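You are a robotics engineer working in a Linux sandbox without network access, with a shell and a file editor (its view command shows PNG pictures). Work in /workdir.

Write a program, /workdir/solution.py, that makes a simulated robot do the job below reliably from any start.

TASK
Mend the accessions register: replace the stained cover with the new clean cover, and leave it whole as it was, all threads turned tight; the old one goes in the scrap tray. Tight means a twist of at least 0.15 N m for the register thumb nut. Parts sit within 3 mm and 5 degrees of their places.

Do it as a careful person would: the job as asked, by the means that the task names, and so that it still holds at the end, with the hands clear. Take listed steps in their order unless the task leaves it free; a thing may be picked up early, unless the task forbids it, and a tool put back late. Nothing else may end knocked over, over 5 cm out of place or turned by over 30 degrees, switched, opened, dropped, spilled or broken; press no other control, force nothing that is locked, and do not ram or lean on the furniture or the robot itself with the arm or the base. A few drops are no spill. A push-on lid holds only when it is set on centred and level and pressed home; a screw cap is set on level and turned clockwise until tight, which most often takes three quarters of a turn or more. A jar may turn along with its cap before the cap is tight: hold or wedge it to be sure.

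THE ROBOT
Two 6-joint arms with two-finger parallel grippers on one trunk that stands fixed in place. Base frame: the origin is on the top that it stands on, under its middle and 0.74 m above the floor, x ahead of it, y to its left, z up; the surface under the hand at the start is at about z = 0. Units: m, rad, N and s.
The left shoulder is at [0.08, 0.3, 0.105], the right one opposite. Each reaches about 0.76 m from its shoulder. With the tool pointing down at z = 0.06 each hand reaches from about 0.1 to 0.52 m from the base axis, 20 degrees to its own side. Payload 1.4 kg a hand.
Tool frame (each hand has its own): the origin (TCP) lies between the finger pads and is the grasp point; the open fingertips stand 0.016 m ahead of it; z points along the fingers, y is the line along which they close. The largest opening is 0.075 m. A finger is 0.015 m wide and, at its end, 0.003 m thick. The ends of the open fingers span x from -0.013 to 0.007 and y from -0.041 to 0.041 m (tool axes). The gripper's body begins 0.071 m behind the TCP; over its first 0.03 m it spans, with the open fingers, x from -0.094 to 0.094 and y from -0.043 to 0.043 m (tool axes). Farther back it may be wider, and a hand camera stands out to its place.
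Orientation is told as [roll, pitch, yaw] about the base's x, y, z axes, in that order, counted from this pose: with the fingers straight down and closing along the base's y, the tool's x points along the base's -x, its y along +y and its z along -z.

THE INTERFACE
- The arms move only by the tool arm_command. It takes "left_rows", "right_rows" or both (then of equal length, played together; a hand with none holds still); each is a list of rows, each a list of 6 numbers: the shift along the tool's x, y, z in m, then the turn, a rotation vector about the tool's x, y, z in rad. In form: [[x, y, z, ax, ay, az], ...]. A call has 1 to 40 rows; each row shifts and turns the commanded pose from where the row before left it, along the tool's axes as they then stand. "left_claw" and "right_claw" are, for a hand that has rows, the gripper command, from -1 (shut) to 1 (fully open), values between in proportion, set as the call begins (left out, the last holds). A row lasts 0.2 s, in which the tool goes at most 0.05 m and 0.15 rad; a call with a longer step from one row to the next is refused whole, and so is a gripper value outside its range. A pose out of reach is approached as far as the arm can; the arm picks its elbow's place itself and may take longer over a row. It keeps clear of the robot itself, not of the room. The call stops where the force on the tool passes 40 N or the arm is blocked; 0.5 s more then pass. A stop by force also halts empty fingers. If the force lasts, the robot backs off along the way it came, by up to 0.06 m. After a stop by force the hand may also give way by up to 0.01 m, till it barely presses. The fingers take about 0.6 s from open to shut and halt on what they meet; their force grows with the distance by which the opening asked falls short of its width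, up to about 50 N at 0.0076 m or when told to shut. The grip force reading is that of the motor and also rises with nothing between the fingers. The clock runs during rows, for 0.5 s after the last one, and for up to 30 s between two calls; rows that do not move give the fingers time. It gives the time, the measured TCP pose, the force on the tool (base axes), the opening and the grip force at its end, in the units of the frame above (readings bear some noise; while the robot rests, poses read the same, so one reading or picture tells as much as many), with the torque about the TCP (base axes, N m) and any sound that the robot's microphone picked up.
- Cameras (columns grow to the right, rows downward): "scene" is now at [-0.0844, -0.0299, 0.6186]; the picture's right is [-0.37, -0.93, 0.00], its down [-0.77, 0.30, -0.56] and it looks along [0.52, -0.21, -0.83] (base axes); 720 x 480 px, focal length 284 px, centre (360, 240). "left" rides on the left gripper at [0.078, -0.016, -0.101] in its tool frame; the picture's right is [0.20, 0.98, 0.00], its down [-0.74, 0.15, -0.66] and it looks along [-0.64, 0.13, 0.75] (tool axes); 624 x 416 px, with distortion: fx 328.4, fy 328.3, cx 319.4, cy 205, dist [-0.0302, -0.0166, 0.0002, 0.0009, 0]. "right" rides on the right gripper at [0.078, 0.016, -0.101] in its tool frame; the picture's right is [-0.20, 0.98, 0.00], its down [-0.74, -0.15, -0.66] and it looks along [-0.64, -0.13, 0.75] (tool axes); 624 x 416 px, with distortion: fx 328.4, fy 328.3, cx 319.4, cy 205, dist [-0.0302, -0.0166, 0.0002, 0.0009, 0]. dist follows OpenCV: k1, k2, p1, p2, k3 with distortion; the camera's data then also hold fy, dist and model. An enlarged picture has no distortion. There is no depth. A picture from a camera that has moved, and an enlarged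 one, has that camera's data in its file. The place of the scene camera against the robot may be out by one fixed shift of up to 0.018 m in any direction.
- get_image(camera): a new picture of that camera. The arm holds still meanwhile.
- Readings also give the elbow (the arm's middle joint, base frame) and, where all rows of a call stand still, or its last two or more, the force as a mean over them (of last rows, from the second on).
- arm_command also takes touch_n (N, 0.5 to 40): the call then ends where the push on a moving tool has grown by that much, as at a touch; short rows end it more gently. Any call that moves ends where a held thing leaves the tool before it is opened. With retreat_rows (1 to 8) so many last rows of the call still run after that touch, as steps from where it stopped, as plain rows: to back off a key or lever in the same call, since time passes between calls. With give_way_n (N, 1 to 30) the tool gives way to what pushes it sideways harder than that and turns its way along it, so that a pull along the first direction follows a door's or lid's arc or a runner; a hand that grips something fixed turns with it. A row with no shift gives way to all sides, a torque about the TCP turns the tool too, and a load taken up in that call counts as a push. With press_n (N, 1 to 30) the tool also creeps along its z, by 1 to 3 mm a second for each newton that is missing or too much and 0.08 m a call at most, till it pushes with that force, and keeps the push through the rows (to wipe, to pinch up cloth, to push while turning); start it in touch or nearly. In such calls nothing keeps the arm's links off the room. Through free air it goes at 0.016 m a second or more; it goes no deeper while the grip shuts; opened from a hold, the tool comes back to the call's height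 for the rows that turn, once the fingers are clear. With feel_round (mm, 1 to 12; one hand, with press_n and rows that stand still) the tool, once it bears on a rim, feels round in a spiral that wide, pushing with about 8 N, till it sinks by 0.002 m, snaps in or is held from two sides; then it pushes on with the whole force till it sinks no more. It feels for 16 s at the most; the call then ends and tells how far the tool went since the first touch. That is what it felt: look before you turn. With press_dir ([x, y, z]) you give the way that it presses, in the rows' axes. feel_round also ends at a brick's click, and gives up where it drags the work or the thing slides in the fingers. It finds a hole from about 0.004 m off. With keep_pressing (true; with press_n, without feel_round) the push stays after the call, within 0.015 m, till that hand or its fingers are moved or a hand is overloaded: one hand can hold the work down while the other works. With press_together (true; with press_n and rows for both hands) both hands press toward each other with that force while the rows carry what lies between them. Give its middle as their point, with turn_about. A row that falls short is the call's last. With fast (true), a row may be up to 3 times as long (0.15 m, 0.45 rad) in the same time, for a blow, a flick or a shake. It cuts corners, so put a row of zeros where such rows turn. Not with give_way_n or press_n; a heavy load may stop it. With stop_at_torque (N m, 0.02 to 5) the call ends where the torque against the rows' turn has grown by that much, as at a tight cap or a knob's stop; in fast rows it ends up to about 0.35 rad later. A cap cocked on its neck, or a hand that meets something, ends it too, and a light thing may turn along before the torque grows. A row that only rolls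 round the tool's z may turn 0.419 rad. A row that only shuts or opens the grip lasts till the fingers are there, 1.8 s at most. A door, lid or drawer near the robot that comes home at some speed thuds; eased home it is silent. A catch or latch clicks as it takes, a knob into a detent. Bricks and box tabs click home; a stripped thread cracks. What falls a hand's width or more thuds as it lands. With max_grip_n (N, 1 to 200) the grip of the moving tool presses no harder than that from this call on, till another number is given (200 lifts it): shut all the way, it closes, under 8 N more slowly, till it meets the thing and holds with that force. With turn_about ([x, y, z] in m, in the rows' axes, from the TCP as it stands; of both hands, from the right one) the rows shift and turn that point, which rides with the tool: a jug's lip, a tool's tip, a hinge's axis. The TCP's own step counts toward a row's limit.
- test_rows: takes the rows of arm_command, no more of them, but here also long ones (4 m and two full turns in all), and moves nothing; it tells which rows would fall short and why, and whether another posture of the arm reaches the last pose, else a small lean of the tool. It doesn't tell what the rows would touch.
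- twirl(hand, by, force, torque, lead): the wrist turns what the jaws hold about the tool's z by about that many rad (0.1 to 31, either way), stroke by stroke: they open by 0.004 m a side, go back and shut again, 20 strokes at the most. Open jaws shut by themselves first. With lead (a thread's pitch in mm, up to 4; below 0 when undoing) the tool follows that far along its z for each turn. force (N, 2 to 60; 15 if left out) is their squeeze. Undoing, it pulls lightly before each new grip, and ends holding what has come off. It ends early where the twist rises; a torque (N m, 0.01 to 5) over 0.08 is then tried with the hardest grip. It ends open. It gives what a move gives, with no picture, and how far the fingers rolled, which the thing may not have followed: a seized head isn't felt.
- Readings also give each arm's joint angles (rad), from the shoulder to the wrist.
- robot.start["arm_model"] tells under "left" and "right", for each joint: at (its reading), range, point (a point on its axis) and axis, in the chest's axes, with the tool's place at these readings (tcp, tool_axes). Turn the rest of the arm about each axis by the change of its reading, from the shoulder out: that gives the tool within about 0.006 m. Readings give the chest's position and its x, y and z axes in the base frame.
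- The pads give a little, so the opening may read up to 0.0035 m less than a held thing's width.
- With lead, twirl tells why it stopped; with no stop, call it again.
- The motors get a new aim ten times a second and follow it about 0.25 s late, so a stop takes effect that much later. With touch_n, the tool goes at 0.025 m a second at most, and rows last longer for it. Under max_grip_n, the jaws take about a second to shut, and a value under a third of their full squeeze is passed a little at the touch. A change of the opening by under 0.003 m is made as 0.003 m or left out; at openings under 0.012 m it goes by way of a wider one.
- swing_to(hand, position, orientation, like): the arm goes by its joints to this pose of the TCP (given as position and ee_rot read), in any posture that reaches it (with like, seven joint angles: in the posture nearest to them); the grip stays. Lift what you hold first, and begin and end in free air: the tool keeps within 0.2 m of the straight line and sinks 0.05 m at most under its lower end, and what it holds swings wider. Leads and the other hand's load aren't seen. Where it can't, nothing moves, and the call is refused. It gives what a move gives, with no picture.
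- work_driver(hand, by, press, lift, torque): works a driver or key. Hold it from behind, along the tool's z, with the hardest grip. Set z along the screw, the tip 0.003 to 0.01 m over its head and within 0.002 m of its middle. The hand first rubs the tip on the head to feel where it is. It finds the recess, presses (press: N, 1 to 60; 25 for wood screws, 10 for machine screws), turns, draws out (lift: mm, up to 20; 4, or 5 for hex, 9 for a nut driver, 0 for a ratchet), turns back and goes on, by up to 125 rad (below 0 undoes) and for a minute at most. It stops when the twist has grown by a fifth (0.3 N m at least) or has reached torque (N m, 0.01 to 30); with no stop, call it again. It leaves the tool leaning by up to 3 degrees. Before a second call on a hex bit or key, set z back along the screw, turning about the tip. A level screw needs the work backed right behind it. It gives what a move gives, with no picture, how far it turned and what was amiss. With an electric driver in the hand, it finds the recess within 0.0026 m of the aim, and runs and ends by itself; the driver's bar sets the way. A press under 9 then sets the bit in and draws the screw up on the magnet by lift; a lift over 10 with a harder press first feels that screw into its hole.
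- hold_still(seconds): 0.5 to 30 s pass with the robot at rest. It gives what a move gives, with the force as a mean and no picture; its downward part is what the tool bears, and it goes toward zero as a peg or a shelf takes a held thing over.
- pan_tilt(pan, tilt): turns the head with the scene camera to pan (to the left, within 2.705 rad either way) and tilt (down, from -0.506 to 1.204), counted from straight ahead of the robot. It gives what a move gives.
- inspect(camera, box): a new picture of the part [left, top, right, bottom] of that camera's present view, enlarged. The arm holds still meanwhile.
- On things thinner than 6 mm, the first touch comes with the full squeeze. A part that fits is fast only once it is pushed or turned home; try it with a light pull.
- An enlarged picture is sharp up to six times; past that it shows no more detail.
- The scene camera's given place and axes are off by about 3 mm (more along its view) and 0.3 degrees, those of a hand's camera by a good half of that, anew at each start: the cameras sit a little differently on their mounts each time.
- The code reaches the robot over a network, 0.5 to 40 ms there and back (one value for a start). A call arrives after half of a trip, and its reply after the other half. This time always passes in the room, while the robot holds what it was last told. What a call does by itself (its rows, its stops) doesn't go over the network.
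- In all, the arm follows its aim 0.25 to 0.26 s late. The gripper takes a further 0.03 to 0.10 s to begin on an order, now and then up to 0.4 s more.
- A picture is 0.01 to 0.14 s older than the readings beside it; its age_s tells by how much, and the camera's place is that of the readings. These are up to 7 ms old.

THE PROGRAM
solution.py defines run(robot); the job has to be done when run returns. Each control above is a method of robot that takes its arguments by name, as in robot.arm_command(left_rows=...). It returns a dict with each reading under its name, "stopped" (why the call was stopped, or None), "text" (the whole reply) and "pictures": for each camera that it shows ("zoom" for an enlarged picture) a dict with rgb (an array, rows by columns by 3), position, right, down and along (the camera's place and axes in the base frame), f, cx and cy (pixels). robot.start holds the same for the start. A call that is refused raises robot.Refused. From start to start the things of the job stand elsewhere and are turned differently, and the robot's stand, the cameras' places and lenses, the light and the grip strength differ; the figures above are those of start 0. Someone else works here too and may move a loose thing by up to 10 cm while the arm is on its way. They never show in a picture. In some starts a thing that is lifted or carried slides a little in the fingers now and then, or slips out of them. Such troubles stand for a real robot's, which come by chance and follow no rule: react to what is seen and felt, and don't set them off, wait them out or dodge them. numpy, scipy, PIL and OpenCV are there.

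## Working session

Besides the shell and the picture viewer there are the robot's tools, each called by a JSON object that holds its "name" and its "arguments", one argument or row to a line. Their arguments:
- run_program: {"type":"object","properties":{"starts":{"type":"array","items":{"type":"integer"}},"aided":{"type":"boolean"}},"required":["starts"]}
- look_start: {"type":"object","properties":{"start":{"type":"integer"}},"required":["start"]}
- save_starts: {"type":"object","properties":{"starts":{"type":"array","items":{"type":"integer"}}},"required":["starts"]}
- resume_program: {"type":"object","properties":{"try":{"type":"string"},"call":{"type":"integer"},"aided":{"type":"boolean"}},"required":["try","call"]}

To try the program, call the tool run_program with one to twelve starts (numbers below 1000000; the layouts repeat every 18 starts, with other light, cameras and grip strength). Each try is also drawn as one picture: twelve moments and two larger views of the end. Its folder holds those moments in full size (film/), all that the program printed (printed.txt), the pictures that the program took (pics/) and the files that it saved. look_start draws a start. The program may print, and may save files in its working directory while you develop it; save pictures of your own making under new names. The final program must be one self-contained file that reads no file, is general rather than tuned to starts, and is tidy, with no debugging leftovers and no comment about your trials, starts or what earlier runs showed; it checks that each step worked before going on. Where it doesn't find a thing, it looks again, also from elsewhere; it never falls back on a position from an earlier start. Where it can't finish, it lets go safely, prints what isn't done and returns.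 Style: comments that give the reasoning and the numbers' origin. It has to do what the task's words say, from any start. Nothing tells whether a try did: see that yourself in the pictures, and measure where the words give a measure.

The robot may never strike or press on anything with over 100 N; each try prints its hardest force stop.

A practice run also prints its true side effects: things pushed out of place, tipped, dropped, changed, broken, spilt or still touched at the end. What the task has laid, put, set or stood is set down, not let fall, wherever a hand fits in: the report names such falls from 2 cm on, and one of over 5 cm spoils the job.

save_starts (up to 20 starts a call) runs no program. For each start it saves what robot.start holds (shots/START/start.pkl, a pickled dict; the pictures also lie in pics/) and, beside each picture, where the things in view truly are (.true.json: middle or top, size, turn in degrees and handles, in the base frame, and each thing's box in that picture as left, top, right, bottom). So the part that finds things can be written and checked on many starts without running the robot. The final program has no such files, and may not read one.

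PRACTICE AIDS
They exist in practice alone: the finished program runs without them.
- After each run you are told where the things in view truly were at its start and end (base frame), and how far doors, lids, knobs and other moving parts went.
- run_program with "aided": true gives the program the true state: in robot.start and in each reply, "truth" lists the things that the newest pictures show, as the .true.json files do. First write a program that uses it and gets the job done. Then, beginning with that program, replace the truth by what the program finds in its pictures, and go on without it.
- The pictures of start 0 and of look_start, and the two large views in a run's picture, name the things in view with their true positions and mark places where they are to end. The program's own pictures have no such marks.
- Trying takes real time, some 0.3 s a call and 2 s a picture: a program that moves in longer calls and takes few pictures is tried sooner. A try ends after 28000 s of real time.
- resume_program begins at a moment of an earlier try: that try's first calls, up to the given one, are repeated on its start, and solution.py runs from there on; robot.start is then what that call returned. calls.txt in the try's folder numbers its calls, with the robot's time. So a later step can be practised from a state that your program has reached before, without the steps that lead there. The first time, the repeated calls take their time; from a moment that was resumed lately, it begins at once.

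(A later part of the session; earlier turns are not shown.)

View /workdir/runs/015_start31/film.png

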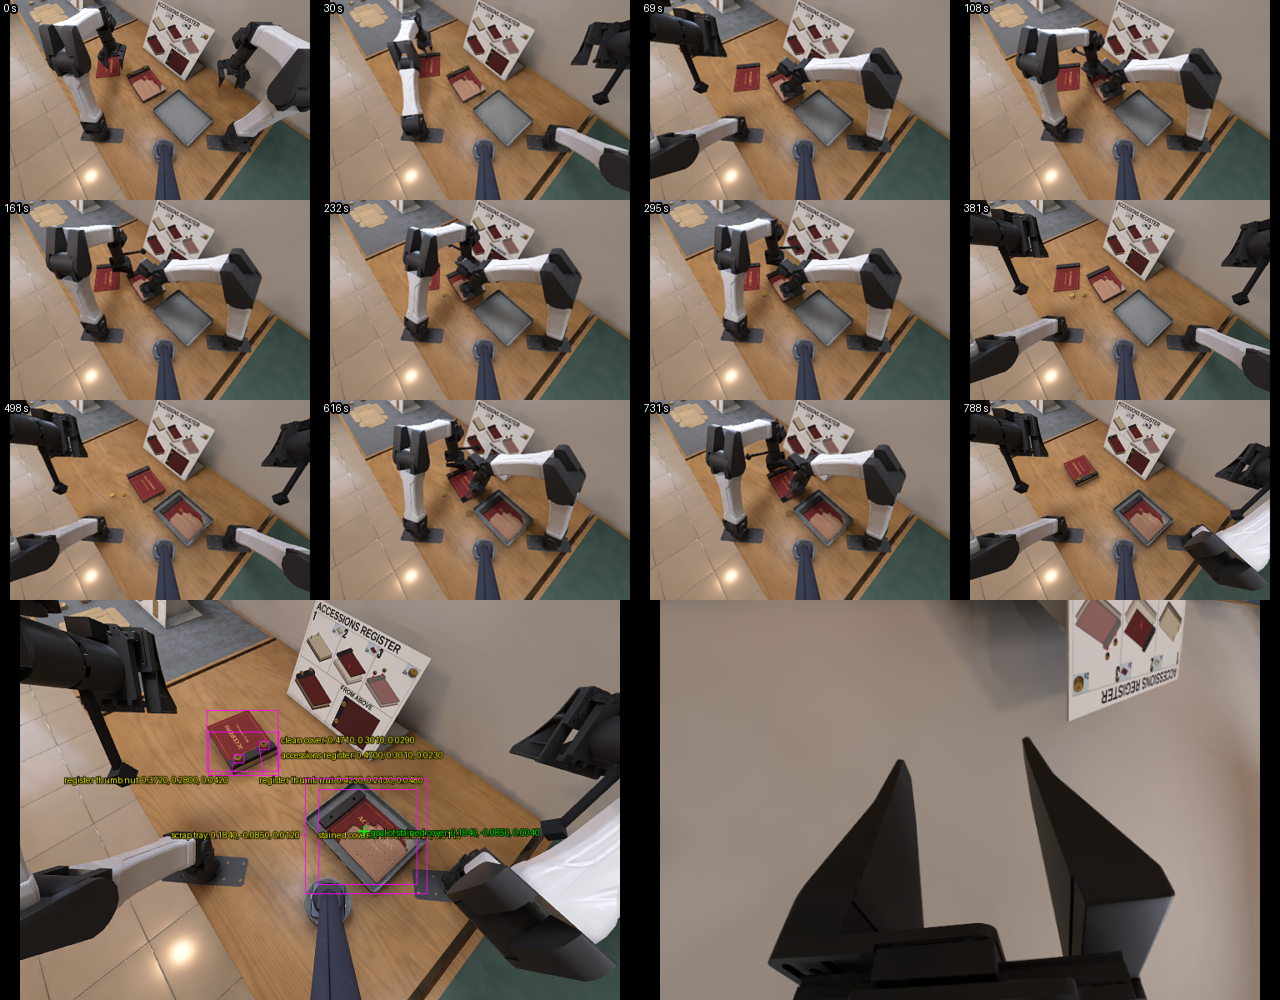

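```bash
cd /workdir && wc -l src/*.py && cat src/p4_arm.py
```

```text
  122 src/p1_head.py
  217 src/p2_fit.py
  163 src/p3_scene.py
  345 src/p4_arm.py
  344 src/p5_bench.py
  594 src/p6_job.py
 1785 total
# ------------------------------------------------------------------------------------ the arms

JOINTS = [0, 1, 3, 4, 5, 6]          # the third of the seven angles belongs to no real joint
SHOULDER, WRIST_PITCH, WRIST_YAW, WRIST_ROLL = 1, 3, 4, 5
# How far each joint trails its command while it slides (rad, at a reach of 0.37 m), and how stiffly
# its motor pulls (N m per rad); both measured by stepping the joints and reading angle and force.
FRICTION = np.array([7, 21, 19, 14, 13.5, 12]) * 1e-3
STIFFNESS = np.array([80, 80, 80, 10, 10, 10])
STILL = [0.0] * 6
# The left hand in its tool frame, as balls of x, y, z and radius: body, camera and fingers.
HAND_BALLS = np.array([[-0.044, 0, -0.145, 0.045], [-0.044, 0, -0.095, 0.052], [0.02, 0, -0.105, 0.035],
                       [0.075, -0.016, -0.112, 0.032], [-0.015, 0.03, -0.045, 0.028], [-0.015, -0.03, -0.045, 0.028],
                       [0, 0.025, -0.002, 0.018], [0, -0.025, -0.002, 0.018]])


class Chain:
    """An arm's kinematics as its motors see it. All methods work on whole batches."""

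    def __init__(self, model, chest):
        self.home = np.array(model['at'])[JOINTS]
        self.low, self.high = np.array(model['range'])[JOINTS].T
        self.points = np.array(model['point'])[JOINTS] + chest
        self.axes = np.array(model['axis'])[JOINTS]
        self.axes /= norm(self.axes, axis=1)[:, None]
        self.cross = np.cross(np.eye(3), self.axes[:, None])
        axes = Rotation.from_matrix(np.array(model['tool_axes']).T).as_matrix()
        self.tool = pose(np.add(model['tcp'], chest), axes)
        self.base = self.points[0] * [1, 1, 0]

    def forward(self, angles):
        """The tool's poses, and a point on each joint's axis with that axis."""
        turns = np.atleast_2d(angles) - self.home
        rotation, shift = np.tile(np.eye(3), (len(turns), 1, 1)), np.zeros((len(turns), 3))
        points, axes = [], []
        for turn, point, axis, cross in zip(turns.T[..., None, None], self.points, self.axes, self.cross):
            points.append(rotation @ point + shift)
            axes.append(rotation @ axis)
            rotation = rotation @ (np.eye(3) + np.sin(turn) * cross + (1 - np.cos(turn)) * cross @ cross)
            shift = points[-1] - rotation @ point
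        tools = np.tile(np.eye(4), (len(turns), 1, 1))
        tools[:, :3, :3], tools[:, :3, 3] = rotation @ self.tool[:3, :3], rotation @ self.tool[:3, 3] + shift
        return tools, np.stack(points, 1), np.stack(axes, 1)

    def jacobian(self, angles, point):
        """How a point that rides on the tool moves with each joint."""
        _, points, axes = self.forward(angles)
        return np.cross(axes[0], point - points[0]).T

    def inverse(self, goals, seed=None):
        """Newton's method from an elbow-up posture; also tells which goals it has reached."""
        if seed is None:
            reach, home_reach = goals[:, :3, 3] - self.base, self.tool[:3, 3] - self.base
            swing = np.arctan2(reach[:, 1], reach[:, 0]) - np.arctan2(home_reach[1], home_reach[0])
            angles = np.tile(np.r_[self.home[0], 0.3, 1.7, 1.1, self.home[4:]], (len(goals), 1))
            angles[:, 0] += swing * np.sign(self.axes[0, 2])
            angles[:, 5] += wrap(tool_yaw(goals) - tool_yaw(self.tool) - swing) * np.sign(self.axes[5, 2])
        else:
            angles = np.tile(seed, (len(goals), 1))
        busy = np.arange(len(goals))
        for _ in range(12):
            tools, points, axes = self.forward(angles[busy])
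            turn = np.cross(tools[:, :3, :3], goals[busy, :3, :3], axis=1).sum(2) / 2
            miss = np.c_[goals[busy, :3, 3] - tools[:, :3, 3], turn]
            columns = np.concatenate([np.cross(axes, tools[:, None, :3, 3] - points), axes], 2)
            normal = columns @ columns.swapaxes(1, 2) + 1e-8 * np.eye(6)
            step = np.linalg.solve(normal, columns @ miss[..., None])[..., 0]
            size = abs(step).max(1)
            angles[busy] += step * (0.5 / np.maximum(size, 0.5))[:, None]
            busy = busy[size > 1e-4]
            if not len(busy):
                break
        angles[:, 5] = wrap(angles[:, 5])
        return angles, ~np.isin(np.arange(len(goals)), busy)

    def spare(self, angles):
        """How far the nearest joint is from its stop."""
        return np.minimum(angles - self.low, self.high - angles).min(-1)


class Arm:
    """One arm, commanded in true poses.

    What the readings get wrong is estimated by a Kalman filter. Its state holds the joints'
    zero offsets, their passing play, the camera's seat, the shift between this arm and the
    scene camera, and the pose of the thing last looked at.
    """

    OFFSET, PLAY, SEAT, SHIFT, TARGET = slice(0, 6), slice(6, 12), slice(12, 15), slice(15, 18), slice(18, 24)
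    PLAY_SIZE = 0.003        # rad; the scatter of camera poses at equal readings
    MARGIN = 0.04            # rad kept from a joint's stop, for the lead that friction needs

    def __init__(self, robot, side):
        self.robot, self.side = robot, side
        self.chain = Chain(robot.start['arm_model'][side], np.array(robot.start['chest position']))
        # The sizes of the errors are those of the robot's description.
        self.error = np.zeros(24)
        self.doubt = np.diag(np.repeat([0.015, 0.035, self.PLAY_SIZE, 0.0015, 0.012, 0.002, 0],
                                       [3, 3, 6, 3, 2, 1, 6]) ** 2)
        self.target = self.mount = self.lens = None
        self.load = self.held = None      # the thing in the jaws, and its pose in the camera's frame
        self.angles = self.chain.home
        self.take_reading(robot.start)
        self.aim = self.angles.copy()     # the joints' command: rows only shift it, so it must be tracked
        self.drag = np.ones(6)            # this arm's friction, as a share of the usual

    def take_reading(self, reply):
        self.reply = reply
        rotation = Rotation.from_euler('xyz', self.reading('ee_rot')).as_matrix() @ FINGERS_DOWN
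        self.read_pose = pose(self.reading('position'), rotation)
        # The pose is told with more digits than the angles.
        angles = self.chain.inverse(self.read_pose[None], self.reading('joint angles')[JOINTS])[0][0]
        moved, self.angles = abs(angles - self.angles), angles
        keep = np.ones(24)
        keep[self.PLAY] = np.exp(-moved / 0.1 - min(moved.sum() / 0.1, 0.2))
        self.error *= keep
        self.doubt = self.doubt * np.outer(keep, keep) + np.diag((1 - keep ** 2) * self.PLAY_SIZE ** 2)
        self.doubt[self.OFFSET, self.OFFSET] += np.diag(0.001 ** 2 * moved)    # sag varies with posture

    def reading(self, name):
        return np.array(self.reply[f'{self.side}_{name}'])

    @property
    def width(self):
        return float(self.reading('width'))

    def tool_at(self, angles, error=None):
        error = self.error if error is None else error
        tools = self.chain.forward(angles + error[..., self.OFFSET] + error[..., self.PLAY])[0]
        tools[:, :3, 3] += error[..., self.SHIFT]
        return tools

    @property
    def tool(self):
        return self.tool_at(self.angles)[0]

    @property
    def base(self):
        return self.chain.base + self.error[self.SHIFT]

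    def body(self, angles=None):
        """Centres and radii of balls that fill the arm, sized from pictures of it."""
        angles = self.angles if angles is None else angles
        tools, joints, axes = self.chain.forward(angles + self.error[self.OFFSET])
        base, shoulder, elbow, wrist, knuckle, _ = joints.swapaxes(0, 1)
        knee = elbow + 0.2 * np.cross(wrist - elbow, axes[:, 2])        # the forearm is cranked
        links = [(base * [1, 1, 0.3], base, 2, 0.055), (shoulder, elbow, 7, 0.045), (elbow, knee, 2, 0.055),
                 (knee, wrist, 7, 0.042), (wrist, knuckle, 2, 0.045)]
        hand = HAND_BALLS * [1, 1 if self.side == 'left' else -1, 1, 1]
        centres = [np.linspace(start, end, count, axis=1) for start, end, count, _ in links]
        centres.append(hand[:, :3] @ tools[:, :3, :3].swapaxes(1, 2) + tools[:, None, :3, 3])
        radii = np.repeat([link[3] for link in links], [link[2] for link in links])
        return np.concatenate(centres, 1) + self.error[self.SHIFT], np.r_[radii, hand[:, 3]]

    def solve(self, goals, margin=MARGIN):
        """The readings at which the tool truly has these poses, and which of them can be had."""
        angles, reached = self.chain.inverse(pose(-self.error[self.SHIFT]) @ np.asarray(goals))
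        angles -= self.error[self.OFFSET] + self.error[self.PLAY]
        return angles, reached & (self.chain.spare(angles) > margin)

    def solve_leaning(self, goals, most):
        """As solve, but the tool may lean outward about its TCP: that lengthens the reach."""
        goals = np.array(goals)
        angles, reached = self.solve(goals)
        for lean in np.arange(0.02, most + 1e-6, 0.02):
            short = np.flatnonzero(~reached)
            if not len(short):
                break
            axes = np.cross(goals[short, :3, 3] - self.base, UP)
            leaning = goals[short]
            leaning[:, :3, :3] = spin(lean * axes / norm(axes, axis=1)[:, None]) @ leaning[:, :3, :3]
            angles[short], reached[short] = self.solve(leaning)
        return angles, reached

    # ---- moving

    def send(self, aims, opening=None, wait=0, **options):
        """Command these joint angles row by row, after so many rows of waiting for the jaws."""
        aims = np.clip(aims, self.chain.low + 0.005, self.chain.high - 0.005)
        poses = self.chain.forward(np.vstack([self.aim, aims]))[0]
        longest = np.array([0.049, 0.147]) * (3 if options.get('fast') else 1)
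        rows = [STILL] * wait
        for start, end in zip(poses, poses[1:]):
            twist = gap(start, end)
            count = int(max(norm(twist[:3]) / longest[0], norm(twist[3:]) / longest[1])) + 1
            for part in range(count):
                axes = nudged(start, twist * part / count)[:3, :3]
                rows.append(np.r_[twist[:3] @ axes, twist[3:] @ axes] / count)
        # Two rows at rest let the arm arrive, and give the force as a mean.
        rows = np.array(rows + [STILL] * 2).tolist()
        if opening is not None:
            options[self.side + '_claw'] = 2 * opening / FULL_OPENING - 1
        for first in range(0, len(rows), 40):
            self.take_reading(self.robot.arm_command(**{self.side + '_rows': rows[first:first + 40]}, **options))
            # A row that falls short ends the call too, though it isn't told as a stop.
            if self.reply['stopped'] or 'out of reach' in self.reply['text']:
                self.aim = self.angles.copy()
                return False
        self.aim = aims[-1]
        return True

    def friction(self, angles):
        """The shoulder's friction grows with its load, and so with the reach."""
        reach = norm((self.tool_at(angles)[0, :3, 3] - self.base)[:2])
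        return FRICTION * self.drag * [1, reach / 0.37, 1, 1, 1, 1]

    def follow(self, path, touching=False, **options):
        """Go through these angles, each joint's command running ahead by its friction.

        A joint that is not to move keeps its command, so friction holds it exactly in place.
        """
        friction, lead, aims = self.friction(path[-1]), self.aim - self.angles, []
        for before, after in zip([self.angles, *path], path):
            # Two milliradians of travel swing the lead all the way over.
            share = np.minimum(abs(after - before) / 0.002, 1)
            lead = lead + share * (np.sign(after - before) * friction - lead)
            if not aims and not options.get('fast'):
                aims.append(before + lead)
            aims.append(after + lead)
        if not self.send(np.array(aims), **options):
            return False
        if not touching and not options.get('fast'):
            # A joint that slid freely to the end trails by just its friction. So its miss tells
            # how wrong the friction and the tracked command are; less surely after a long swing.
            way = np.sign(lead) * (abs(lead) > 0.99 * friction)
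            overshoot = way * (self.angles - path[-1]) * (0.8 if len(path) < 10 else 0.3)
            self.drag = np.clip(self.drag - 0.2 * np.clip(overshoot / FRICTION, -0.4, 0.4), 0.6, 1.5)
            self.aim = self.aim + way * (overshoot + self.friction(path[-1]) - friction)
        return True

    def line(self, goal, step=0.03, lean=0.1, **options):
        """Go straight to a pose, about that far in each row."""
        start = self.tool
        twist = gap(start, goal)
        count = int(1.3 * max(norm(twist[:3]) / step, norm(twist[3:]) / 0.11)) + 1
        path, reached = self.solve_leaning([nudged(start, twist * share) for share in eased(count)], lean)
        if not reached[-1] or abs(np.diff(np.vstack([self.angles, path[reached]]), axis=0)).max() > 1:
            raise Trouble(f'the {self.side} hand cannot reach')
        return self.follow(path[reached], **options)

    def settle(self, goal, within=0.002):
        """Go straight to a pose, and again while the TCP is farther than that from it."""
        for _ in range(3):
            miss = gap(self.tool, goal)
            if norm(miss[:3]) < within and abs(miss[5]) < 0.03:
                return
            self.line(goal, step=0.015, lean=0.3)

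    def dip_steps(self, goal, point):
        """The turns of shoulder and wrist that take a point of the load to its place at that pose."""
        here = self.load_pose @ pose(point)
        angles = self.angles + self.error[self.OFFSET]
        slopes = np.vstack([self.chain.jacobian(angles, here[:3, 3] - self.error[self.SHIFT]),
                            self.chain.forward(angles)[2][0, :, 2]])
        steps, joints = np.zeros(6), [SHOULDER, WRIST_PITCH, WRIST_YAW, WRIST_ROLL]
        steps[joints] = np.linalg.solve(slopes[:, joints], gap(here, goal @ pose(point))[[0, 1, 2, 5]])
        return steps

    def take_aim(self, goal, point):
        """Inch the wrist till a dip of the shoulder alone will do. True if it was so already.

        Friction makes the big joints miss by millimetres, but a step of 0.002 rad in the wrist
        is only 0.4 mm at the fingers.
        """
        for attempt in range(6):
            steps = self.dip_steps(goal, point)
            way = np.sign(steps) * (abs(steps) > [1, 1, 1, 0.002, 0.002, 0.006])
            if not way.any():
                return attempt == 0
            # A joint that already pulls that way follows one to one; another is turned round gently.
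            lead = np.maximum(way * (self.aim - self.angles), 0.8 * self.friction(self.angles))
            self.send(np.where(way, self.angles + steps + way * lead, self.aim)[None])
        return False

    def dip(self, goal, point):
        """Turn the shoulder alone till the load would be as low as that pose."""
        steps = self.dip_steps(goal, point) * (np.arange(6) == SHOULDER)
        self.follow(self.angles + eased(6)[:, None] * steps, touching=True)

    def jaws(self, opening, force=None):
        options = {} if force is None else {'max_grip_n': force}
        self.send(self.aim[None], opening=opening, **options)

    # ---- looking

    def picture(self, around=None):
        """A picture from the hand's camera, or an enlarged one about a point of the base frame."""
        if around is None:
            view = self.lens = View(self.robot.get_image(camera=self.side)['pictures'][self.side])
        else:
            box = self.lens.box(place(inv(self.camera()), around), 240)
            view = View(self.robot.inspect(camera=self.side, box=box)['pictures']['zoom'])
        self.mount = inv(self.read_pose) @ self.lens.pose if self.mount is None else self.mount
        for part in hand_outline(self.width):
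            view.hide(place(inv(self.mount), part))
        return view

    def camera(self, error=None):
        error = self.error if error is None else error
        return self.tool_at(self.angles, error)[0] @ pose(error[self.SEAT]) @ self.mount

    @property
    def grip(self):
        """The tool's pose in the frame of its load."""
        return inv(pose(self.error[self.SEAT]) @ self.mount @ self.held)

    @property
    def load_pose(self):
        return self.camera() @ self.held

    def measure(self, thing, view, tries=1):
        """Fit a thing that lies still. That corrects both its pose and the arm's errors."""
        error, doubt = self.error.copy(), self.doubt.copy()
        if self.target is not thing or thing.witness is not self:
            doubt[self.TARGET], doubt[:, self.TARGET] = 0, 0
        doubt[self.TARGET, self.TARGET] += np.diag(thing.doubt ** 2)

        def sighted(state):
            return inv(self.camera(state)) @ nudged(thing.pose, state[self.TARGET])

        guess = sighted(error)
        slope = np.array([gap(guess, sighted(error + 1e-5 * unit)) / 1e-5 for unit in np.eye(24)]).T
        spread = slope @ doubt @ slope.T
        fit = Fit(view, thing.edges, guess, spread, tries)
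        if not fit.convincing:
            return False
        gain = doubt @ slope.T @ inv(spread)
        for _ in range(3):            # repeated, because errors of degrees are not quite linear
            error = error + gain @ gap(sighted(error), fit.pose)
        thing.lies(nudged(thing.pose, error[self.TARGET]), 0.0004)
        thing.witness, self.target, error[self.TARGET] = self, thing, 0
        self.error, self.doubt = error, doubt - gain @ (spread - fit.doubt) @ gain.T
        return True


def hand_outline(width):
    """Convex parts of the hand in the tool's frame, a little large, as its camera sees them."""
    parts = [box_corners((-0.094, 0.02), (-0.05, 0.05), (-0.10, -0.071))]
    for side in (-1, 1):
        inner = side * (width / 2 - 0.001)
        tip = box_corners((-0.011, 0.007), (inner, inner + side * 0.006), (FINGERTIP + 0.001,))
        root = box_corners((-0.03, 0.015), (inner, inner + side * 0.032), (-0.07,))
        parts.append(np.vstack([tip, root]))
    return parts
```

```bash
cd /workdir && cat src/p6_job.py
```

```text
# ------------------------------------------------------------------------------------- the job

ATTEMPTS = 6             # at each step
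OPENING = 0.052          # about a nut or the bar: 12 mm of play to either side
TIGHT = 0.38             # N m as read: up to 0.12 of it is the wrist's friction; the pads slip near 0.55
SEAT_STIFFNESS = 0.26    # N m more for each rad that a nut is turned past its seat
PEEP = 0.03              # a cover held this far along the pages lets the camera see a post behind it
# The tool about a nut: tips at the knurl's foot, nut in the pads' middle.
NUT_GRIP = pointing_down((NUT_HUB + FINGERTIP) * UP, 0) @ pose((0.002, 0, 0))
# A post's cone catches a hole from 1.2 mm off, so tries 1.7 mm apart leave no gaps.
SEARCH = np.vstack([np.zeros((1, 3)), ring(0 * UP, 0.0017, 6)[[0, 3, 1, 4, 2, 5]], np.zeros((1, 3)),
                    ring(0 * UP, 0.0032, 12)])


def bar_grips():
    """Ways to take a cover across its bar, tips 2 mm over the board, each with a cost.

    Tilting the hand along the bar, or taking it off its middle, lengthens the reach.
    """
    for yaw, tilt, along in itertools.product((np.pi / 2, -np.pi / 2), (0, 0.15, -0.15, 0.3, -0.3, 0.45, -0.45),
                                              (0, 0.018, -0.018)):
        if tilt * along * yaw >= 0:
            tips = pointing_down((BAR_X, along, BOARD + 0.002), yaw) @ pose(rotation=spin((0, tilt, 0)))
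            yield tips @ pose((0.002, 0, -FINGERTIP)), abs(tilt) + 15 * abs(along)


class Job(Bench):

    def __init__(self, robot):
        super().__init__(robot)
        self.worker = self.holder = None      # the arm that turns the nuts, and the other one
        self.holding = False

    def find_things(self):
        self.survey([self.register, self.old, self.new, self.tray])
        self.room.add(Overhead(self.head, 0), [self.register, self.new, self.tray])
        # The nuts go to the arm that is nearer to the bar, or that the bar faces.
        bar = place(self.register.pose, POSTS.mean(0))
        self.worker = min(self.arms, key=lambda arm: norm(bar - arm.base) + self.register.pose[1, 0] * arm.base[1])
        self.holder = self.other(self.worker)

    def posts_near_first(self):
        return np.argsort(norm(place(self.register.pose, POSTS) - self.worker.base, axis=1))

    # ---- holding the register

    def hold_pose(self):
        """Shut fingertips on the cover's free end, leaning just enough to leave the other hand its room."""
        arm, register = self.holder, self.register.pose
        sweep, radii = self.worker.body(np.vstack([self.arc(post, np.linspace(0, 1, 9)) for post in (0, 1)]))
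        sweep, radii = sweep.reshape(-1, 3), np.tile(radii, len(sweep)) + ARM_GAP
        turns = np.arange(12) * np.pi / 6
        goals, costs = [], []
        for y, lean, toward, yaw in itertools.product((0, 0.055, -0.055), (0.2, 0.4, 0.6, 0.8), turns, turns):
            axes = spin(lean * spin(toward * UP)[0]) @ spin(yaw * UP) @ FINGERS_DOWN
            goals.append(pose((0.085, y, BOARD), axes) @ pose((0.002, 0, -FINGERTIP)))
            costs.append(0.03 * lean + 0.1 * abs(y))
        goals, costs = np.array(goals), np.array(costs)
        angles, reached = arm.solve(register @ goals, margin=0.2)
        reached &= arm.solve(raised(register, 0.03) @ goals)[1]
        if not reached.any():
            raise Trouble('the second hand cannot reach the register')
        goals, costs, angles = goals[reached], costs[reached], angles[reached]
        centres, own = arm.body(angles)
        apart = (cdist(centres.reshape(-1, 3), sweep) - radii).min(1).reshape(len(goals), -1) - own
        above = centres[:, -10:-4, 2] - own[-10:-4] - POST_TOP + SPACE        # wrist, body and camera
        room = np.min([apart.min(1), above.min(1), self.clearance(arm, angles)], axis=0)
        return goals[np.argmax(np.minimum(room, SPACE) - costs - 0.002 * abs(angles[:, WRIST_ROLL]))]

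    def hold(self):
        """Press the register down with 12 N. It is so light that the turning hand would drag it."""
        if self.holding:
            return
        arm, register = self.holder, self.register
        self.rest(self.worker)
        grip = self.hold_pose()
        arm.jaws(FULL_OPENING)
        spot = place(register.pose, (0.06, 0, 0.09))
        self.travel(arm, pointing_down(spot, bearing(spot - arm.base)))
        register.lies(register.pose, 0.005)
        self.look(arm, register, tries=20)
        arm.jaws(0, 20)
        self.travel(arm, raised(register.pose @ grip, 0.04))
        arm.settle(raised(register.pose @ grip, 0.012), within=0.003)
        self.holding = True
        arm.line(raised(register.pose @ grip, -0.005), step=0.005, touching=True)
        # Each joint's spring is wound by the torque that the push needs.
        wind = arm.chain.jacobian(arm.angles, place(arm.read_pose, FINGERTIP * UP)).T @ (-12 * UP) / STIFFNESS
        goal = arm.angles + wind + np.clip(wind, -FRICTION, FRICTION)
        arm.send(arm.aim + eased(4)[:, None] * (goal - arm.aim))

    def release(self):
        if self.holding:
            arm, self.holding = self.holder, False
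            arm.send(arm.aim + eased(4)[:, None] * (arm.angles - arm.aim))
            self.rise(arm)

    # ---- turning nuts

    def nut_foot(self, post):
        """The middle of a nut's underside on its post."""
        turns = THREAD_TURNS if self.turns_out[post] is None else self.turns_out[post]
        return place(self.register.pose, POSTS[post] + PITCH * np.clip(turns, 0, THREAD_TURNS) * UP)

    def arc_poses(self, post, shares):
        """Grips about a nut, from the wrist's clockwise end (share 0) to its other end (share 1)."""
        arm, foot = self.worker, self.nut_foot(post)
        grip = arm.grip if arm.load else NUT_GRIP
        yaws = bearing(foot - arm.base) + np.linspace(-2.2, 2.2, 111)
        angles, reached = arm.solve_leaning([level(foot, yaw) @ grip for yaw in yaws], 0.3)
        yaws = yaws[reached & (abs(angles[:, WRIST_ROLL]) < arm.chain.high[WRIST_ROLL] - 0.07)]
        if len(yaws) < 60 or np.diff(yaws).max() > 0.05:
            raise Trouble('a thumb nut is out of reach')
        return np.array([level(foot, yaw) @ grip for yaw in yaws[0] + np.asarray(shares) * np.ptp(yaws)])

    def arc(self, post, shares, lift=0.0):
        poses = self.arc_poses(post, shares)
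        poses[:, 2, 3] += lift
        angles, reached = self.worker.solve_leaning(poses, 0.4)
        return angles[reached]

    def share_now(self, post):
        ends = tool_yaw(self.arc_poses(post, (0, 0.5, 1)))
        return 0.5 + wrap(tool_yaw(self.worker.tool) - ends[1]) / ((ends[2] - ends[0]) % (2 * np.pi))

    def viewing_grip(self, post):
        """The grip, in the register's frame, at which the hand is upright and its camera faces the cover."""
        shares = np.linspace(0.2, 0.8, 13)
        poses = self.arc_poses(post, shares)
        upright = self.worker.solve(raised(poses, 0.012), margin=0.08)[1]
        grips = inv(self.register.pose) @ poses
        facing = grips[:, :2, 0] @ POSTS[post, :2] / norm(POSTS[post, :2])
        return grips[np.argmax(3 * upright + facing - 2 * abs(shares - 0.5))]

    def reach_nut(self, post):
        self.hold()
        self.register.lies(self.register.pose, 0.003)
        self.approach(self.worker, self.register, self.viewing_grip(post), OPENING)

    def swing_round(self, post, share, lift, **options):
        """Take the hand along its arc to that share. False if that was stopped."""
        start = self.share_now(post)
        steps = eased(int((14 if options.get('fast') else 36) * abs(share - start)) + 2)
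        return self.worker.follow(self.arc(post, start + steps * (share - start), lift(steps)), **options)

    def wind_back(self, post, share):
        """Open the jaws and swing them round the nut, 4 mm higher on the way so as not to scrape the bar."""
        arm = self.worker
        self.swing_round(post, share, lambda steps: 0.004 * np.sin(np.pi * steps), opening=OPENING, wait=1, fast=True)
        # The register creeps a little with each stroke. Not every view shows enough of it.
        arm.measure(self.register, arm.picture())
        arm.settle(self.arc_poses(post, [share])[0], within=0.003)

    def grip_nut(self, force):
        self.worker.jaws(0, force)
        if not 2 * NUT_RADIUS - 0.004 < self.worker.width < 2 * NUT_RADIUS + 0.003:
            raise Trouble('the jaws missed a thumb nut')

    def stroke(self, post, share, lift=0.0, **options):
        """Turn the gripped nut till the wrist is at that share of its arc. False if that was stopped."""
        arm = self.worker
        before = tool_yaw(arm.tool) - bearing(self.nut_foot(post) - arm.base)
        through = self.swing_round(post, share, lambda steps: lift, touching=True, **options)
        after = tool_yaw(arm.tool) - bearing(self.nut_foot(post) - arm.base)
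        self.turns_out[post] += (wrap(after) - wrap(before)) / (2 * np.pi)
        return through

    def comes_off(self):
        """Pull the gripped nut up by 10 mm. A free one follows; on its thread the arm yields 3 mm at most."""
        arm = self.worker
        start = arm.tool
        arm.line(raised(start, 0.01), step=0.004, lean=0.3, touching=True)
        if arm.width < 0.018:
            raise Trouble('a thumb nut has slipped')
        if arm.tool[2, 3] - start[2, 3] > 0.005:
            return True
        arm.line(start, step=0.004, lean=0.3, touching=True)
        return False

    def unscrew(self, post):
        """Ends with the free nut in the jaws."""
        arm = self.worker
        while self.turns_out[post] < 3 * THREAD_TURNS:
            self.wind_back(post, 0)
            self.grip_nut(30)
            self.stroke(post, 1, fast=True)
            if self.turns_out[post] > THREAD_TURNS and self.comes_off():
                self.turns_out[post] = None
                arm.load, arm.held = self.nuts[post], inv(NUT_GRIP @ pose(arm.error[arm.SEAT]) @ arm.mount)
                self.lift(arm)
                # Turned back here, where that is known to clear the other arm.
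                height = arm.load_pose[2, 3] - self.nut_foot(post)[2]
                self.swing_round(post, 0.5, lambda steps: height)
                self.check_load(arm)
                return
        raise Trouble('a thumb nut does not come off')

    @property
    def twist(self):
        """How hard the nut resists a clockwise turn."""
        return self.worker.reading('moment')[2]

    def tighten(self, post):
        """Turn the gripped nut on in small steps till it is tight, with a new grip where the arc ends."""
        step = 0.08
        self.grip_nut(50)
        while self.turns_out[post] > -THREAD_TURNS:
            # The whole arc is about 4 rad.
            if self.share_now(post) < step / 4:
                self.wind_back(post, 1)
                self.grip_nut(50)
                step = 0.08
            self.stroke(post, self.share_now(post) - step / 4)
            if self.twist > TIGHT:
                return
            step = np.clip((TIGHT - self.twist) / SEAT_STIFFNESS, 0.1, 0.6)
        raise Trouble('a thumb nut does not get tight')

    def screw_down(self, post):
        """Run a nut down in quick strokes till it begins to resist, then tighten it."""
        while self.turns_out[post] > -2:
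            self.wind_back(post, 1)
            self.grip_nut(30)
            if not self.stroke(post, 0, fast=True, stop_at_torque=0.15) or self.twist > 0.2:
                break
        self.tighten(post)
        if self.turns_out[post] > THREAD_TURNS / 2:
            self.unscrew(post)
            raise Trouble('a thumb nut was tight before it was down')
        self.turns_out[post] = 0.0

    def leave_nut(self):
        self.worker.jaws(OPENING)
        self.rise(self.worker)

    # ---- moving nuts

    def parking_place(self):
        """The nearest bit of table with room for the hand, and by preference one that is seen to be bare."""
        arm, overhead = self.worker, Overhead(self.scene(), 0)
        taken = binary_opening(overhead.seen & ~overhead.wood) | ~self.room.table
        parked = [nut for nut, turns in zip(self.nuts, self.turns_out) if turns is None and nut is not arm.load]
        free = np.min([thing.distance(GRID) for thing in [self.register, self.new, self.tray] + parked]
                      + [CELL * distance_transform_edt(~taken) + 0.01], axis=0)
        radius = norm(GRID - arm.base[:2], axis=2)
        fits = (free > 0.045) & (radius > 0.19) & (radius < 0.4)
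        spots = np.insert(GRID[fits][::5], 2, 0, axis=1)
        grips = np.array([level(spot, bearing(spot - arm.base)) for spot in spots]).reshape(-1, 4, 4) @ NUT_GRIP
        angles, reached = arm.solve(grips)
        if not reached.any():
            raise Trouble('there is no room to put a nut down')
        unseen = distance_transform_edt(overhead.seen)[cells(spots)] * CELL < 0.02
        room = np.minimum(self.clearance(arm, angles), 1.5 * SPACE)
        return grips[np.argmin(norm(spots - arm.tool[:3, 3], axis=1) + 0.1 * unseen - 10 * room + ~reached)]

    def park_nut(self):
        arm, nut = self.worker, self.worker.load
        goal = self.parking_place() @ inv(NUT_GRIP)
        self.carry(arm, goal)
        self.put_down(arm, goal, OPENING)
        self.look(arm, nut, tries=20)

    def pick_nut(self, nut):
        arm, foot = self.worker, nut.pose[:3, 3]
        nut.pose = level(foot, bearing(foot - arm.base))
        nut.doubt, nut.witness = np.maximum(nut.doubt, [0.003, 0.003, 0, 0, 0, 0]), None
        self.approach(arm, nut, NUT_GRIP, OPENING)
        self.take(arm, nut, 2 * NUT_RADIUS, 50)
        self.lift(arm)

    def clear_nuts_away(self):
        """Put on the table any loose nut that has come to lie on something else."""
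        for nut, turns in zip(self.nuts, self.turns_out):
            if turns is None and nut.pose[2, 3] > 0.002:
                self.pick_nut(nut)
                self.park_nut()

    def take_nuts_off(self):
        for post in self.posts_near_first():
            if self.turns_out[post] is not None:
                self.reach_nut(post)
                self.unscrew(post)
                self.park_nut()

    def start_nut(self, post):
        """Set the nut in the jaws on its post and turn it till its thread holds."""
        arm, register = self.worker, self.register
        sunk = self.viewing_grip(post) @ inv(arm.grip)
        on_tip = level((*POSTS[post, :2], POST_TOP - PAGES_TOP), heading(sunk))
        self.carry(arm, register.pose @ on_tip)
        register.lies(register.pose, 0.003)
        highest = 0
        for offset in SEARCH:
            self.look(arm, register, tries=20)
            arm.settle(raised(register.pose @ on_tip @ pose(offset), 0.005) @ arm.grip)
            for _ in range(3):
                self.look(arm, register, tries=3)
                if arm.take_aim(register.pose @ on_tip @ pose(offset), 0 * UP):
                    break
            arm.dip(raised(register.pose @ on_tip, -POST_CONE - 0.003), 0 * UP)
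            self.look(arm, register, tries=3)
            height = arm.load_pose[2, 3]
            highest = max(highest, height)
            if height < max(POST_TOP - POST_CONE / 2, highest - 0.002):
                # Backward first, so that one whole stroke follows: the thread bites within half a turn.
                self.turns_out[post] = THREAD_TURNS + 1
                self.stroke(post, 1, lift=-0.003)
                self.turns_out[post] = THREAD_TURNS
                self.stroke(post, 0, lift=-0.003, stop_at_torque=0.3)
                if not self.comes_off():
                    arm.load = None
                    return
                self.turns_out[post] = None
            self.lift(arm)
            self.carry(arm, register.pose @ on_tip)
        raise Trouble('a thumb nut does not go on its post')

    def put_nuts_on(self):
        """The far one first, so that no nut is carried over the other."""
        for post in self.posts_near_first()[::-1]:
            if self.turns_out[post] is None:
                self.hold()
                self.pick_nut(self.nuts[post])
                self.start_nut(post)
            elif self.turns_out[post] != 0:
                self.reach_nut(post)
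            else:
                continue
            self.screw_down(post)
            self.leave_nut()

    def tighten_in_turn(self):
        """Each nut squeezes the pages and so slackens the other: go on till one needs hardly any more."""
        for post in np.tile(self.posts_near_first()[::-1], 2):
            self.reach_nut(post)
            self.turns_out[post] = 0.0
            self.tighten(post)
            self.leave_nut()
            if -self.turns_out[post] * 2 * np.pi * SEAT_STIFFNESS < 0.08:
                break

    # ---- moving covers

    def grip_costs(self, arm, covers):
        """For each cover pose and each grip, the cost of working there; infinite if out of reach."""
        grips, costs = map(np.array, zip(*bar_grips()))
        lifted = covers.copy()
        lifted[:, 2, 3] = np.maximum(self.carrying_height(self.new, covers), covers[:, 2, 3] + 0.015)
        angles, reached = arm.solve((lifted[:, None] @ grips).reshape(-1, 4, 4), margin=0.07)
        result = np.full(len(reached), np.inf)
        which = np.flatnonzero(reached)
        if len(which):
            low = arm.solve(covers[which // len(grips)] @ grips[which % len(grips)], margin=0.07)[1]
            cramped = np.maximum(SPACE - self.clearance(arm, angles[which]), 0)
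            result[which] = np.where(low, costs[which % len(grips)] + 20 * cramped, np.inf)
        return result.reshape(len(covers), -1)

    def on_pages(self):
        """Shifted by 0.08 m, a cover is clear of the posts and its middle still 0.02 m within the pages' end."""
        return [self.register.pose @ pose((shift, 0, 0)) for shift in (0.06, 0.08)]

    def stopovers(self, cover):
        """Poses at which a cover can be laid down for a new grip: on bare table, or on the bare pages."""
        steps = np.arange(-0.16, 0.161, 0.04)
        poses = np.array([level((*(cover.pose[:2, 3] + (x, y)), 0), yaw)
                          for x in steps for y in steps for yaw in np.arange(16) * np.pi / 8])
        rims = COVER_RIM @ poses[:, :3, :3].swapaxes(1, 2) + poses[:, None, :3, 3]
        fits = self.room.table[cells(rims)].all(1) & (self.room.clearance(rims).min(1) > 0.02)
        for thing in (self.register, self.tray, self.old, self.new):
            if thing is not cover:
                fits &= thing.distance(rims).min(1) > 0.025
        keep_off = [(nut.pose[:3, 3], 0.04) for nut, turns in zip(self.nuts, self.turns_out) if turns is None]
        for point, space in keep_off + [(POLE[0], 0.07)] + [(arm.base, 0.11) for arm in self.arms]:
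            local = ((point - poses[:, :3, 3])[:, None] @ poses[:, :3, :3])[:, 0]
            fits &= outside(local, *COVER_SIZE) > space
        return np.array([*poses[fits], *self.on_pages()])

    def plan(self, cover, goals):
        """The arm, grip and pose for a cover's next move to one of the goals, and whether it is the last.

        A goal is a row of poses that one grip must reach.
        """
        grips = [grip for grip, _ in bar_grips()]
        here = {arm: self.grip_costs(arm, cover.pose[None])[0] for arm in self.arms}
        there = {arm: np.array([self.grip_costs(arm, goal).max(0) for goal in goals]) for arm in self.arms}
        arm = min(self.arms, key=lambda arm: (here[arm] + there[arm]).min())
        costs = here[arm] + there[arm]
        goal, grip = np.unravel_index(costs.argmin(), costs.shape)
        best, least = (arm, grips[grip], goals[goal, 0], True), costs.min()
        # Laying the cover down on the way is worth it only to avoid a very awkward grip.
        if least > 1.5:
            stops = self.stopovers(cover)
            at_stop = {arm: self.grip_costs(arm, stops) for arm in self.arms}
            onward = np.min([(at_stop[arm] + there[arm].min(0)).min(1) for arm in self.arms], axis=0)
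            onward += 1 + np.array([norm(gap(cover.pose, stop) * [2, 2, 0, 0, 0, 0.2]) for stop in stops])
            for arm in self.arms:
                costs = here[arm] + at_stop[arm] + onward[:, None]
                stop, grip = np.unravel_index(costs.argmin(), costs.shape)
                if costs.min() < least:
                    best, least = (arm, grips[grip], stops[stop], False), costs.min()
        return best if least < np.inf else None

    def pick_cover(self, arm, cover, grip):
        self.rest(self.other(arm))
        # On the register, the pages hide the edges of the board.
        cover.edges = register_edges if cover.pose[2, 3] > 0.015 else cover_edges
        cover.doubt, cover.witness = np.maximum(cover.doubt, [0.005, 0.005, 0, 0, 0, 0.03]), None
        self.approach(arm, cover, grip, OPENING)
        self.take(arm, cover, 2 * BAR_HALF, 50)
        if cover is self.top:
            self.register.lies(level((*cover.pose[:2, 3], PAGES_TOP), heading(cover.pose)), 0.003)
            cover.pose = self.on_pages()[0]        # where to lay it if it has to be put back
            self.bind(None)
        self.lift(arm)
        cover.edges = cover_edges
        self.check_load(arm)

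    def bring(self, cover, goals):
        """Get a cover into a hand that can take it to one of the goals. Returns that arm and goal."""
        for _ in range(4):
            move = self.plan(cover, goals)
            if move is None:
                self.pull_nearer(cover)
                continue
            arm, grip, goal, last = move
            self.pick_cover(arm, cover, grip)
            if last:
                return arm, goal
            self.carry(arm, goal)
            self.put_down(arm, goal, OPENING)
            self.rest(arm)
        raise Trouble(f'the {cover.name} cannot be brought to its place')

    def pull_nearer(self, cover):
        """Hook the fingers behind the bar of a cover that is too far to grip, and slide it toward its free end."""
        arm = min(self.arms, key=lambda arm: norm(cover.pose[:3, 3] - arm.base))
        pulls = np.arange(0.04, 0.161, 0.02)
        costs = self.grip_costs(arm, np.array([cover.pose @ pose((pull, 0, 0)) for pull in pulls])).min(1)
        behind = pointing_down((-HALF_LENGTH - 0.018, 0, 0.004), np.pi)
        hooks = np.array([behind @ pose(rotation=spin((0, -tilt, 0))) @ pose(-FINGERTIP * UP)
                          for tilt in np.arange(0, 0.61, 0.1)])
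        hooks = hooks[arm.solve_leaning(raised(cover.pose, 0.02) @ hooks, 0.06)[1]]
        if cover is self.top or not len(hooks) or costs.min() == np.inf:
            raise Trouble(f'the {cover.name} is out of reach')
        pull = pulls[np.argmin(costs + 5 * pulls)]
        self.rest(self.other(arm))
        self.approach(arm, cover, hooks[0], 0.04)
        # The leaning fingers meet the bar's top edge some 0.01 m before their tips would.
        arm.line(cover.pose @ pose((pull + 0.015, 0, 0)) @ hooks[0], step=0.008, lean=0.2, touching=True)
        cover.lies(cover.pose @ pose((pull + 0.005, 0, 0)), 0.008)
        arm.line(pose(-0.008 * cover.pose[:3, 0] + 0.008 * UP) @ arm.tool, step=0.008, lean=0.2)
        self.rise(arm)
        self.look(arm, cover, tries=20)

    def over_posts(self):
        return np.array([[self.register.pose @ pose((PEEP, 0, 0)), self.register.pose]])

    def in_tray(self):
        """Shifted toward its free end, a cover leaves the outer finger room inside the rim."""
        return np.array([[self.tray.pose @ level(TRAY_FLOOR * UP, yaw) @ pose((0.006, 0, 0))] for yaw in (0, np.pi)])

    def draw_near_new_cover(self):
        """Done first, while no nuts lie in its way."""
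        for _ in range(3):
            if self.plan(self.new, self.over_posts()):
                return
            self.pull_nearer(self.new)
        raise Trouble('the clean cover is out of reach')

    def old_cover_is_scrapped(self):
        """Flat, and within the tray's outline."""
        rim = place(self.old.pose, COVER_RIM)
        return self.top is not self.old and self.tray.distance(rim).max() < 0.002 and rim[:, 2].max() < 0.016

    def scrap_old_cover(self):
        self.release()
        self.survey([self.register, self.old, self.new, self.tray])
        if self.old_cover_is_scrapped():
            return
        arm, goal = self.bring(self.old, self.in_tray())
        for _ in range(3):
            self.carry(arm, goal)
            # The tray may have been moved meanwhile; its rim shows all round the cover.
            self.scene()
            self.spot_tray()
            before, goal = goal, min(self.in_tray()[:, 0], key=lambda frame: abs(gap(goal, frame)[5]))
            if norm(gap(before, goal)[:2]) < 0.01:
                break
        self.put_down(arm, goal, 0.04)
        self.survey([self.register, self.old, self.new, self.tray])
        if not self.old_cover_is_scrapped():
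            raise Trouble('the stained cover is not in the tray')

    def fit_new_cover(self):
        if self.top is self.new:
            return
        register, between_holes = self.register, POSTS.mean(0) * [1, 1, 0]
        arm, _ = self.bring(self.new, self.over_posts())
        for offset in SEARCH:
            self.carry(arm, self.over_posts()[0, 0])
            register.lies(register.pose, 0.004)
            self.look(arm, register, tries=30)
            on_tips = raised(register.pose, POST_TOP - PAGES_TOP) @ pose(offset)
            arm.settle(raised(on_tips, 0.007) @ arm.grip)
            arm.take_aim(on_tips, between_holes)
            arm.dip(raised(on_tips, -0.011), between_holes)
            self.check_load(arm)
            if place(arm.load_pose, POSTS * [1, 1, 0])[:, 2].max() < POST_TOP - 0.005:
                register.lies(level((*arm.load_pose[:2, 3], PAGES_TOP), heading(arm.load_pose)), 0.003)
                self.put_down(arm, register.pose, OPENING)
                self.bind(self.new)
                self.look(arm, register, tries=20)
                return
            self.lift(arm)
        raise Trouble('the clean cover does not go on the posts')

    # ---- ending, and starting afresh

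    def check_all(self):
        """With the hands folded away, see that all is where it belongs."""
        self.release()
        self.survey([self.register, self.old, self.tray])
        if not self.old_cover_is_scrapped():
            self.scrap_old_cover()

    def set_down(self, arm):
        """Put a load where it can safely lie; failing that, lower it on the spot till it touches."""
        try:
            self.check_load(arm)
            self.lift(arm)
            if arm.load in self.nuts:
                self.park_nut()
            else:
                goal = arm.load.pose
                self.carry(arm, goal)
                self.put_down(arm, goal, OPENING)
        except Trouble:
            if arm.load and arm.width > 0.018:
                arm.line(raised(arm.tool, -arm.load_pose[2, 3]), step=0.004, lean=0.3, touching=True, touch_n=8)
            if arm.load:
                self.let_go(arm, OPENING)

    def free_hands(self):
        for arm in self.arms:
            if arm.load in self.nuts and self.turns_out[self.nuts.index(arm.load)] is not None:
                arm.load = None               # it may be on its thread
            if arm.load:
                self.set_down(arm)
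            elif not (self.holding and arm is self.holder):
                if arm.width < OPENING - 0.005:
                    arm.jaws(OPENING)
                self.rise(arm)
        self.release()

    def start_afresh(self):
        """After a trouble: empty the hands and find everything anew."""
        self.free_hands()
        if self.worker:
            self.survey([self.register, self.old, self.new, self.tray, *self.nuts])
            self.clear_nuts_away()

    def attempt(self, step):
        """Every step can be taken up again from wherever a trouble has left it."""
        for retry in range(ATTEMPTS):
            try:
                if retry:
                    self.start_afresh()
                step()
                return True
            except (Trouble, self.robot.Refused) as trouble:
                print(f'Trouble: {trouble}')
        return False


def run(robot):
    job = Job(robot)
    steps = [('finding the parts', job.find_things),
             ('getting the clean cover within reach', job.draw_near_new_cover),
             ('taking the thumb nuts off', job.take_nuts_off),
             ('laying the stained cover in the scrap tray', job.scrap_old_cover),
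             ('fitting the clean cover', job.fit_new_cover),
             ('screwing the thumb nuts on', job.put_nuts_on),
             ('tightening them in turn', job.tighten_in_turn),
             ('the last check', job.check_all)]
    while steps and job.attempt(steps[0][1]):
        steps.pop(0)
    if not steps:
        print('The register is mended and the stained cover is in the scrap tray.')
        return
    try:
        job.free_hands()
    except (Trouble, robot.Refused) as trouble:
        print(f'Trouble: {trouble}')
    print('Not done: ' + '; '.join(name for name, _ in steps) + '.')
```

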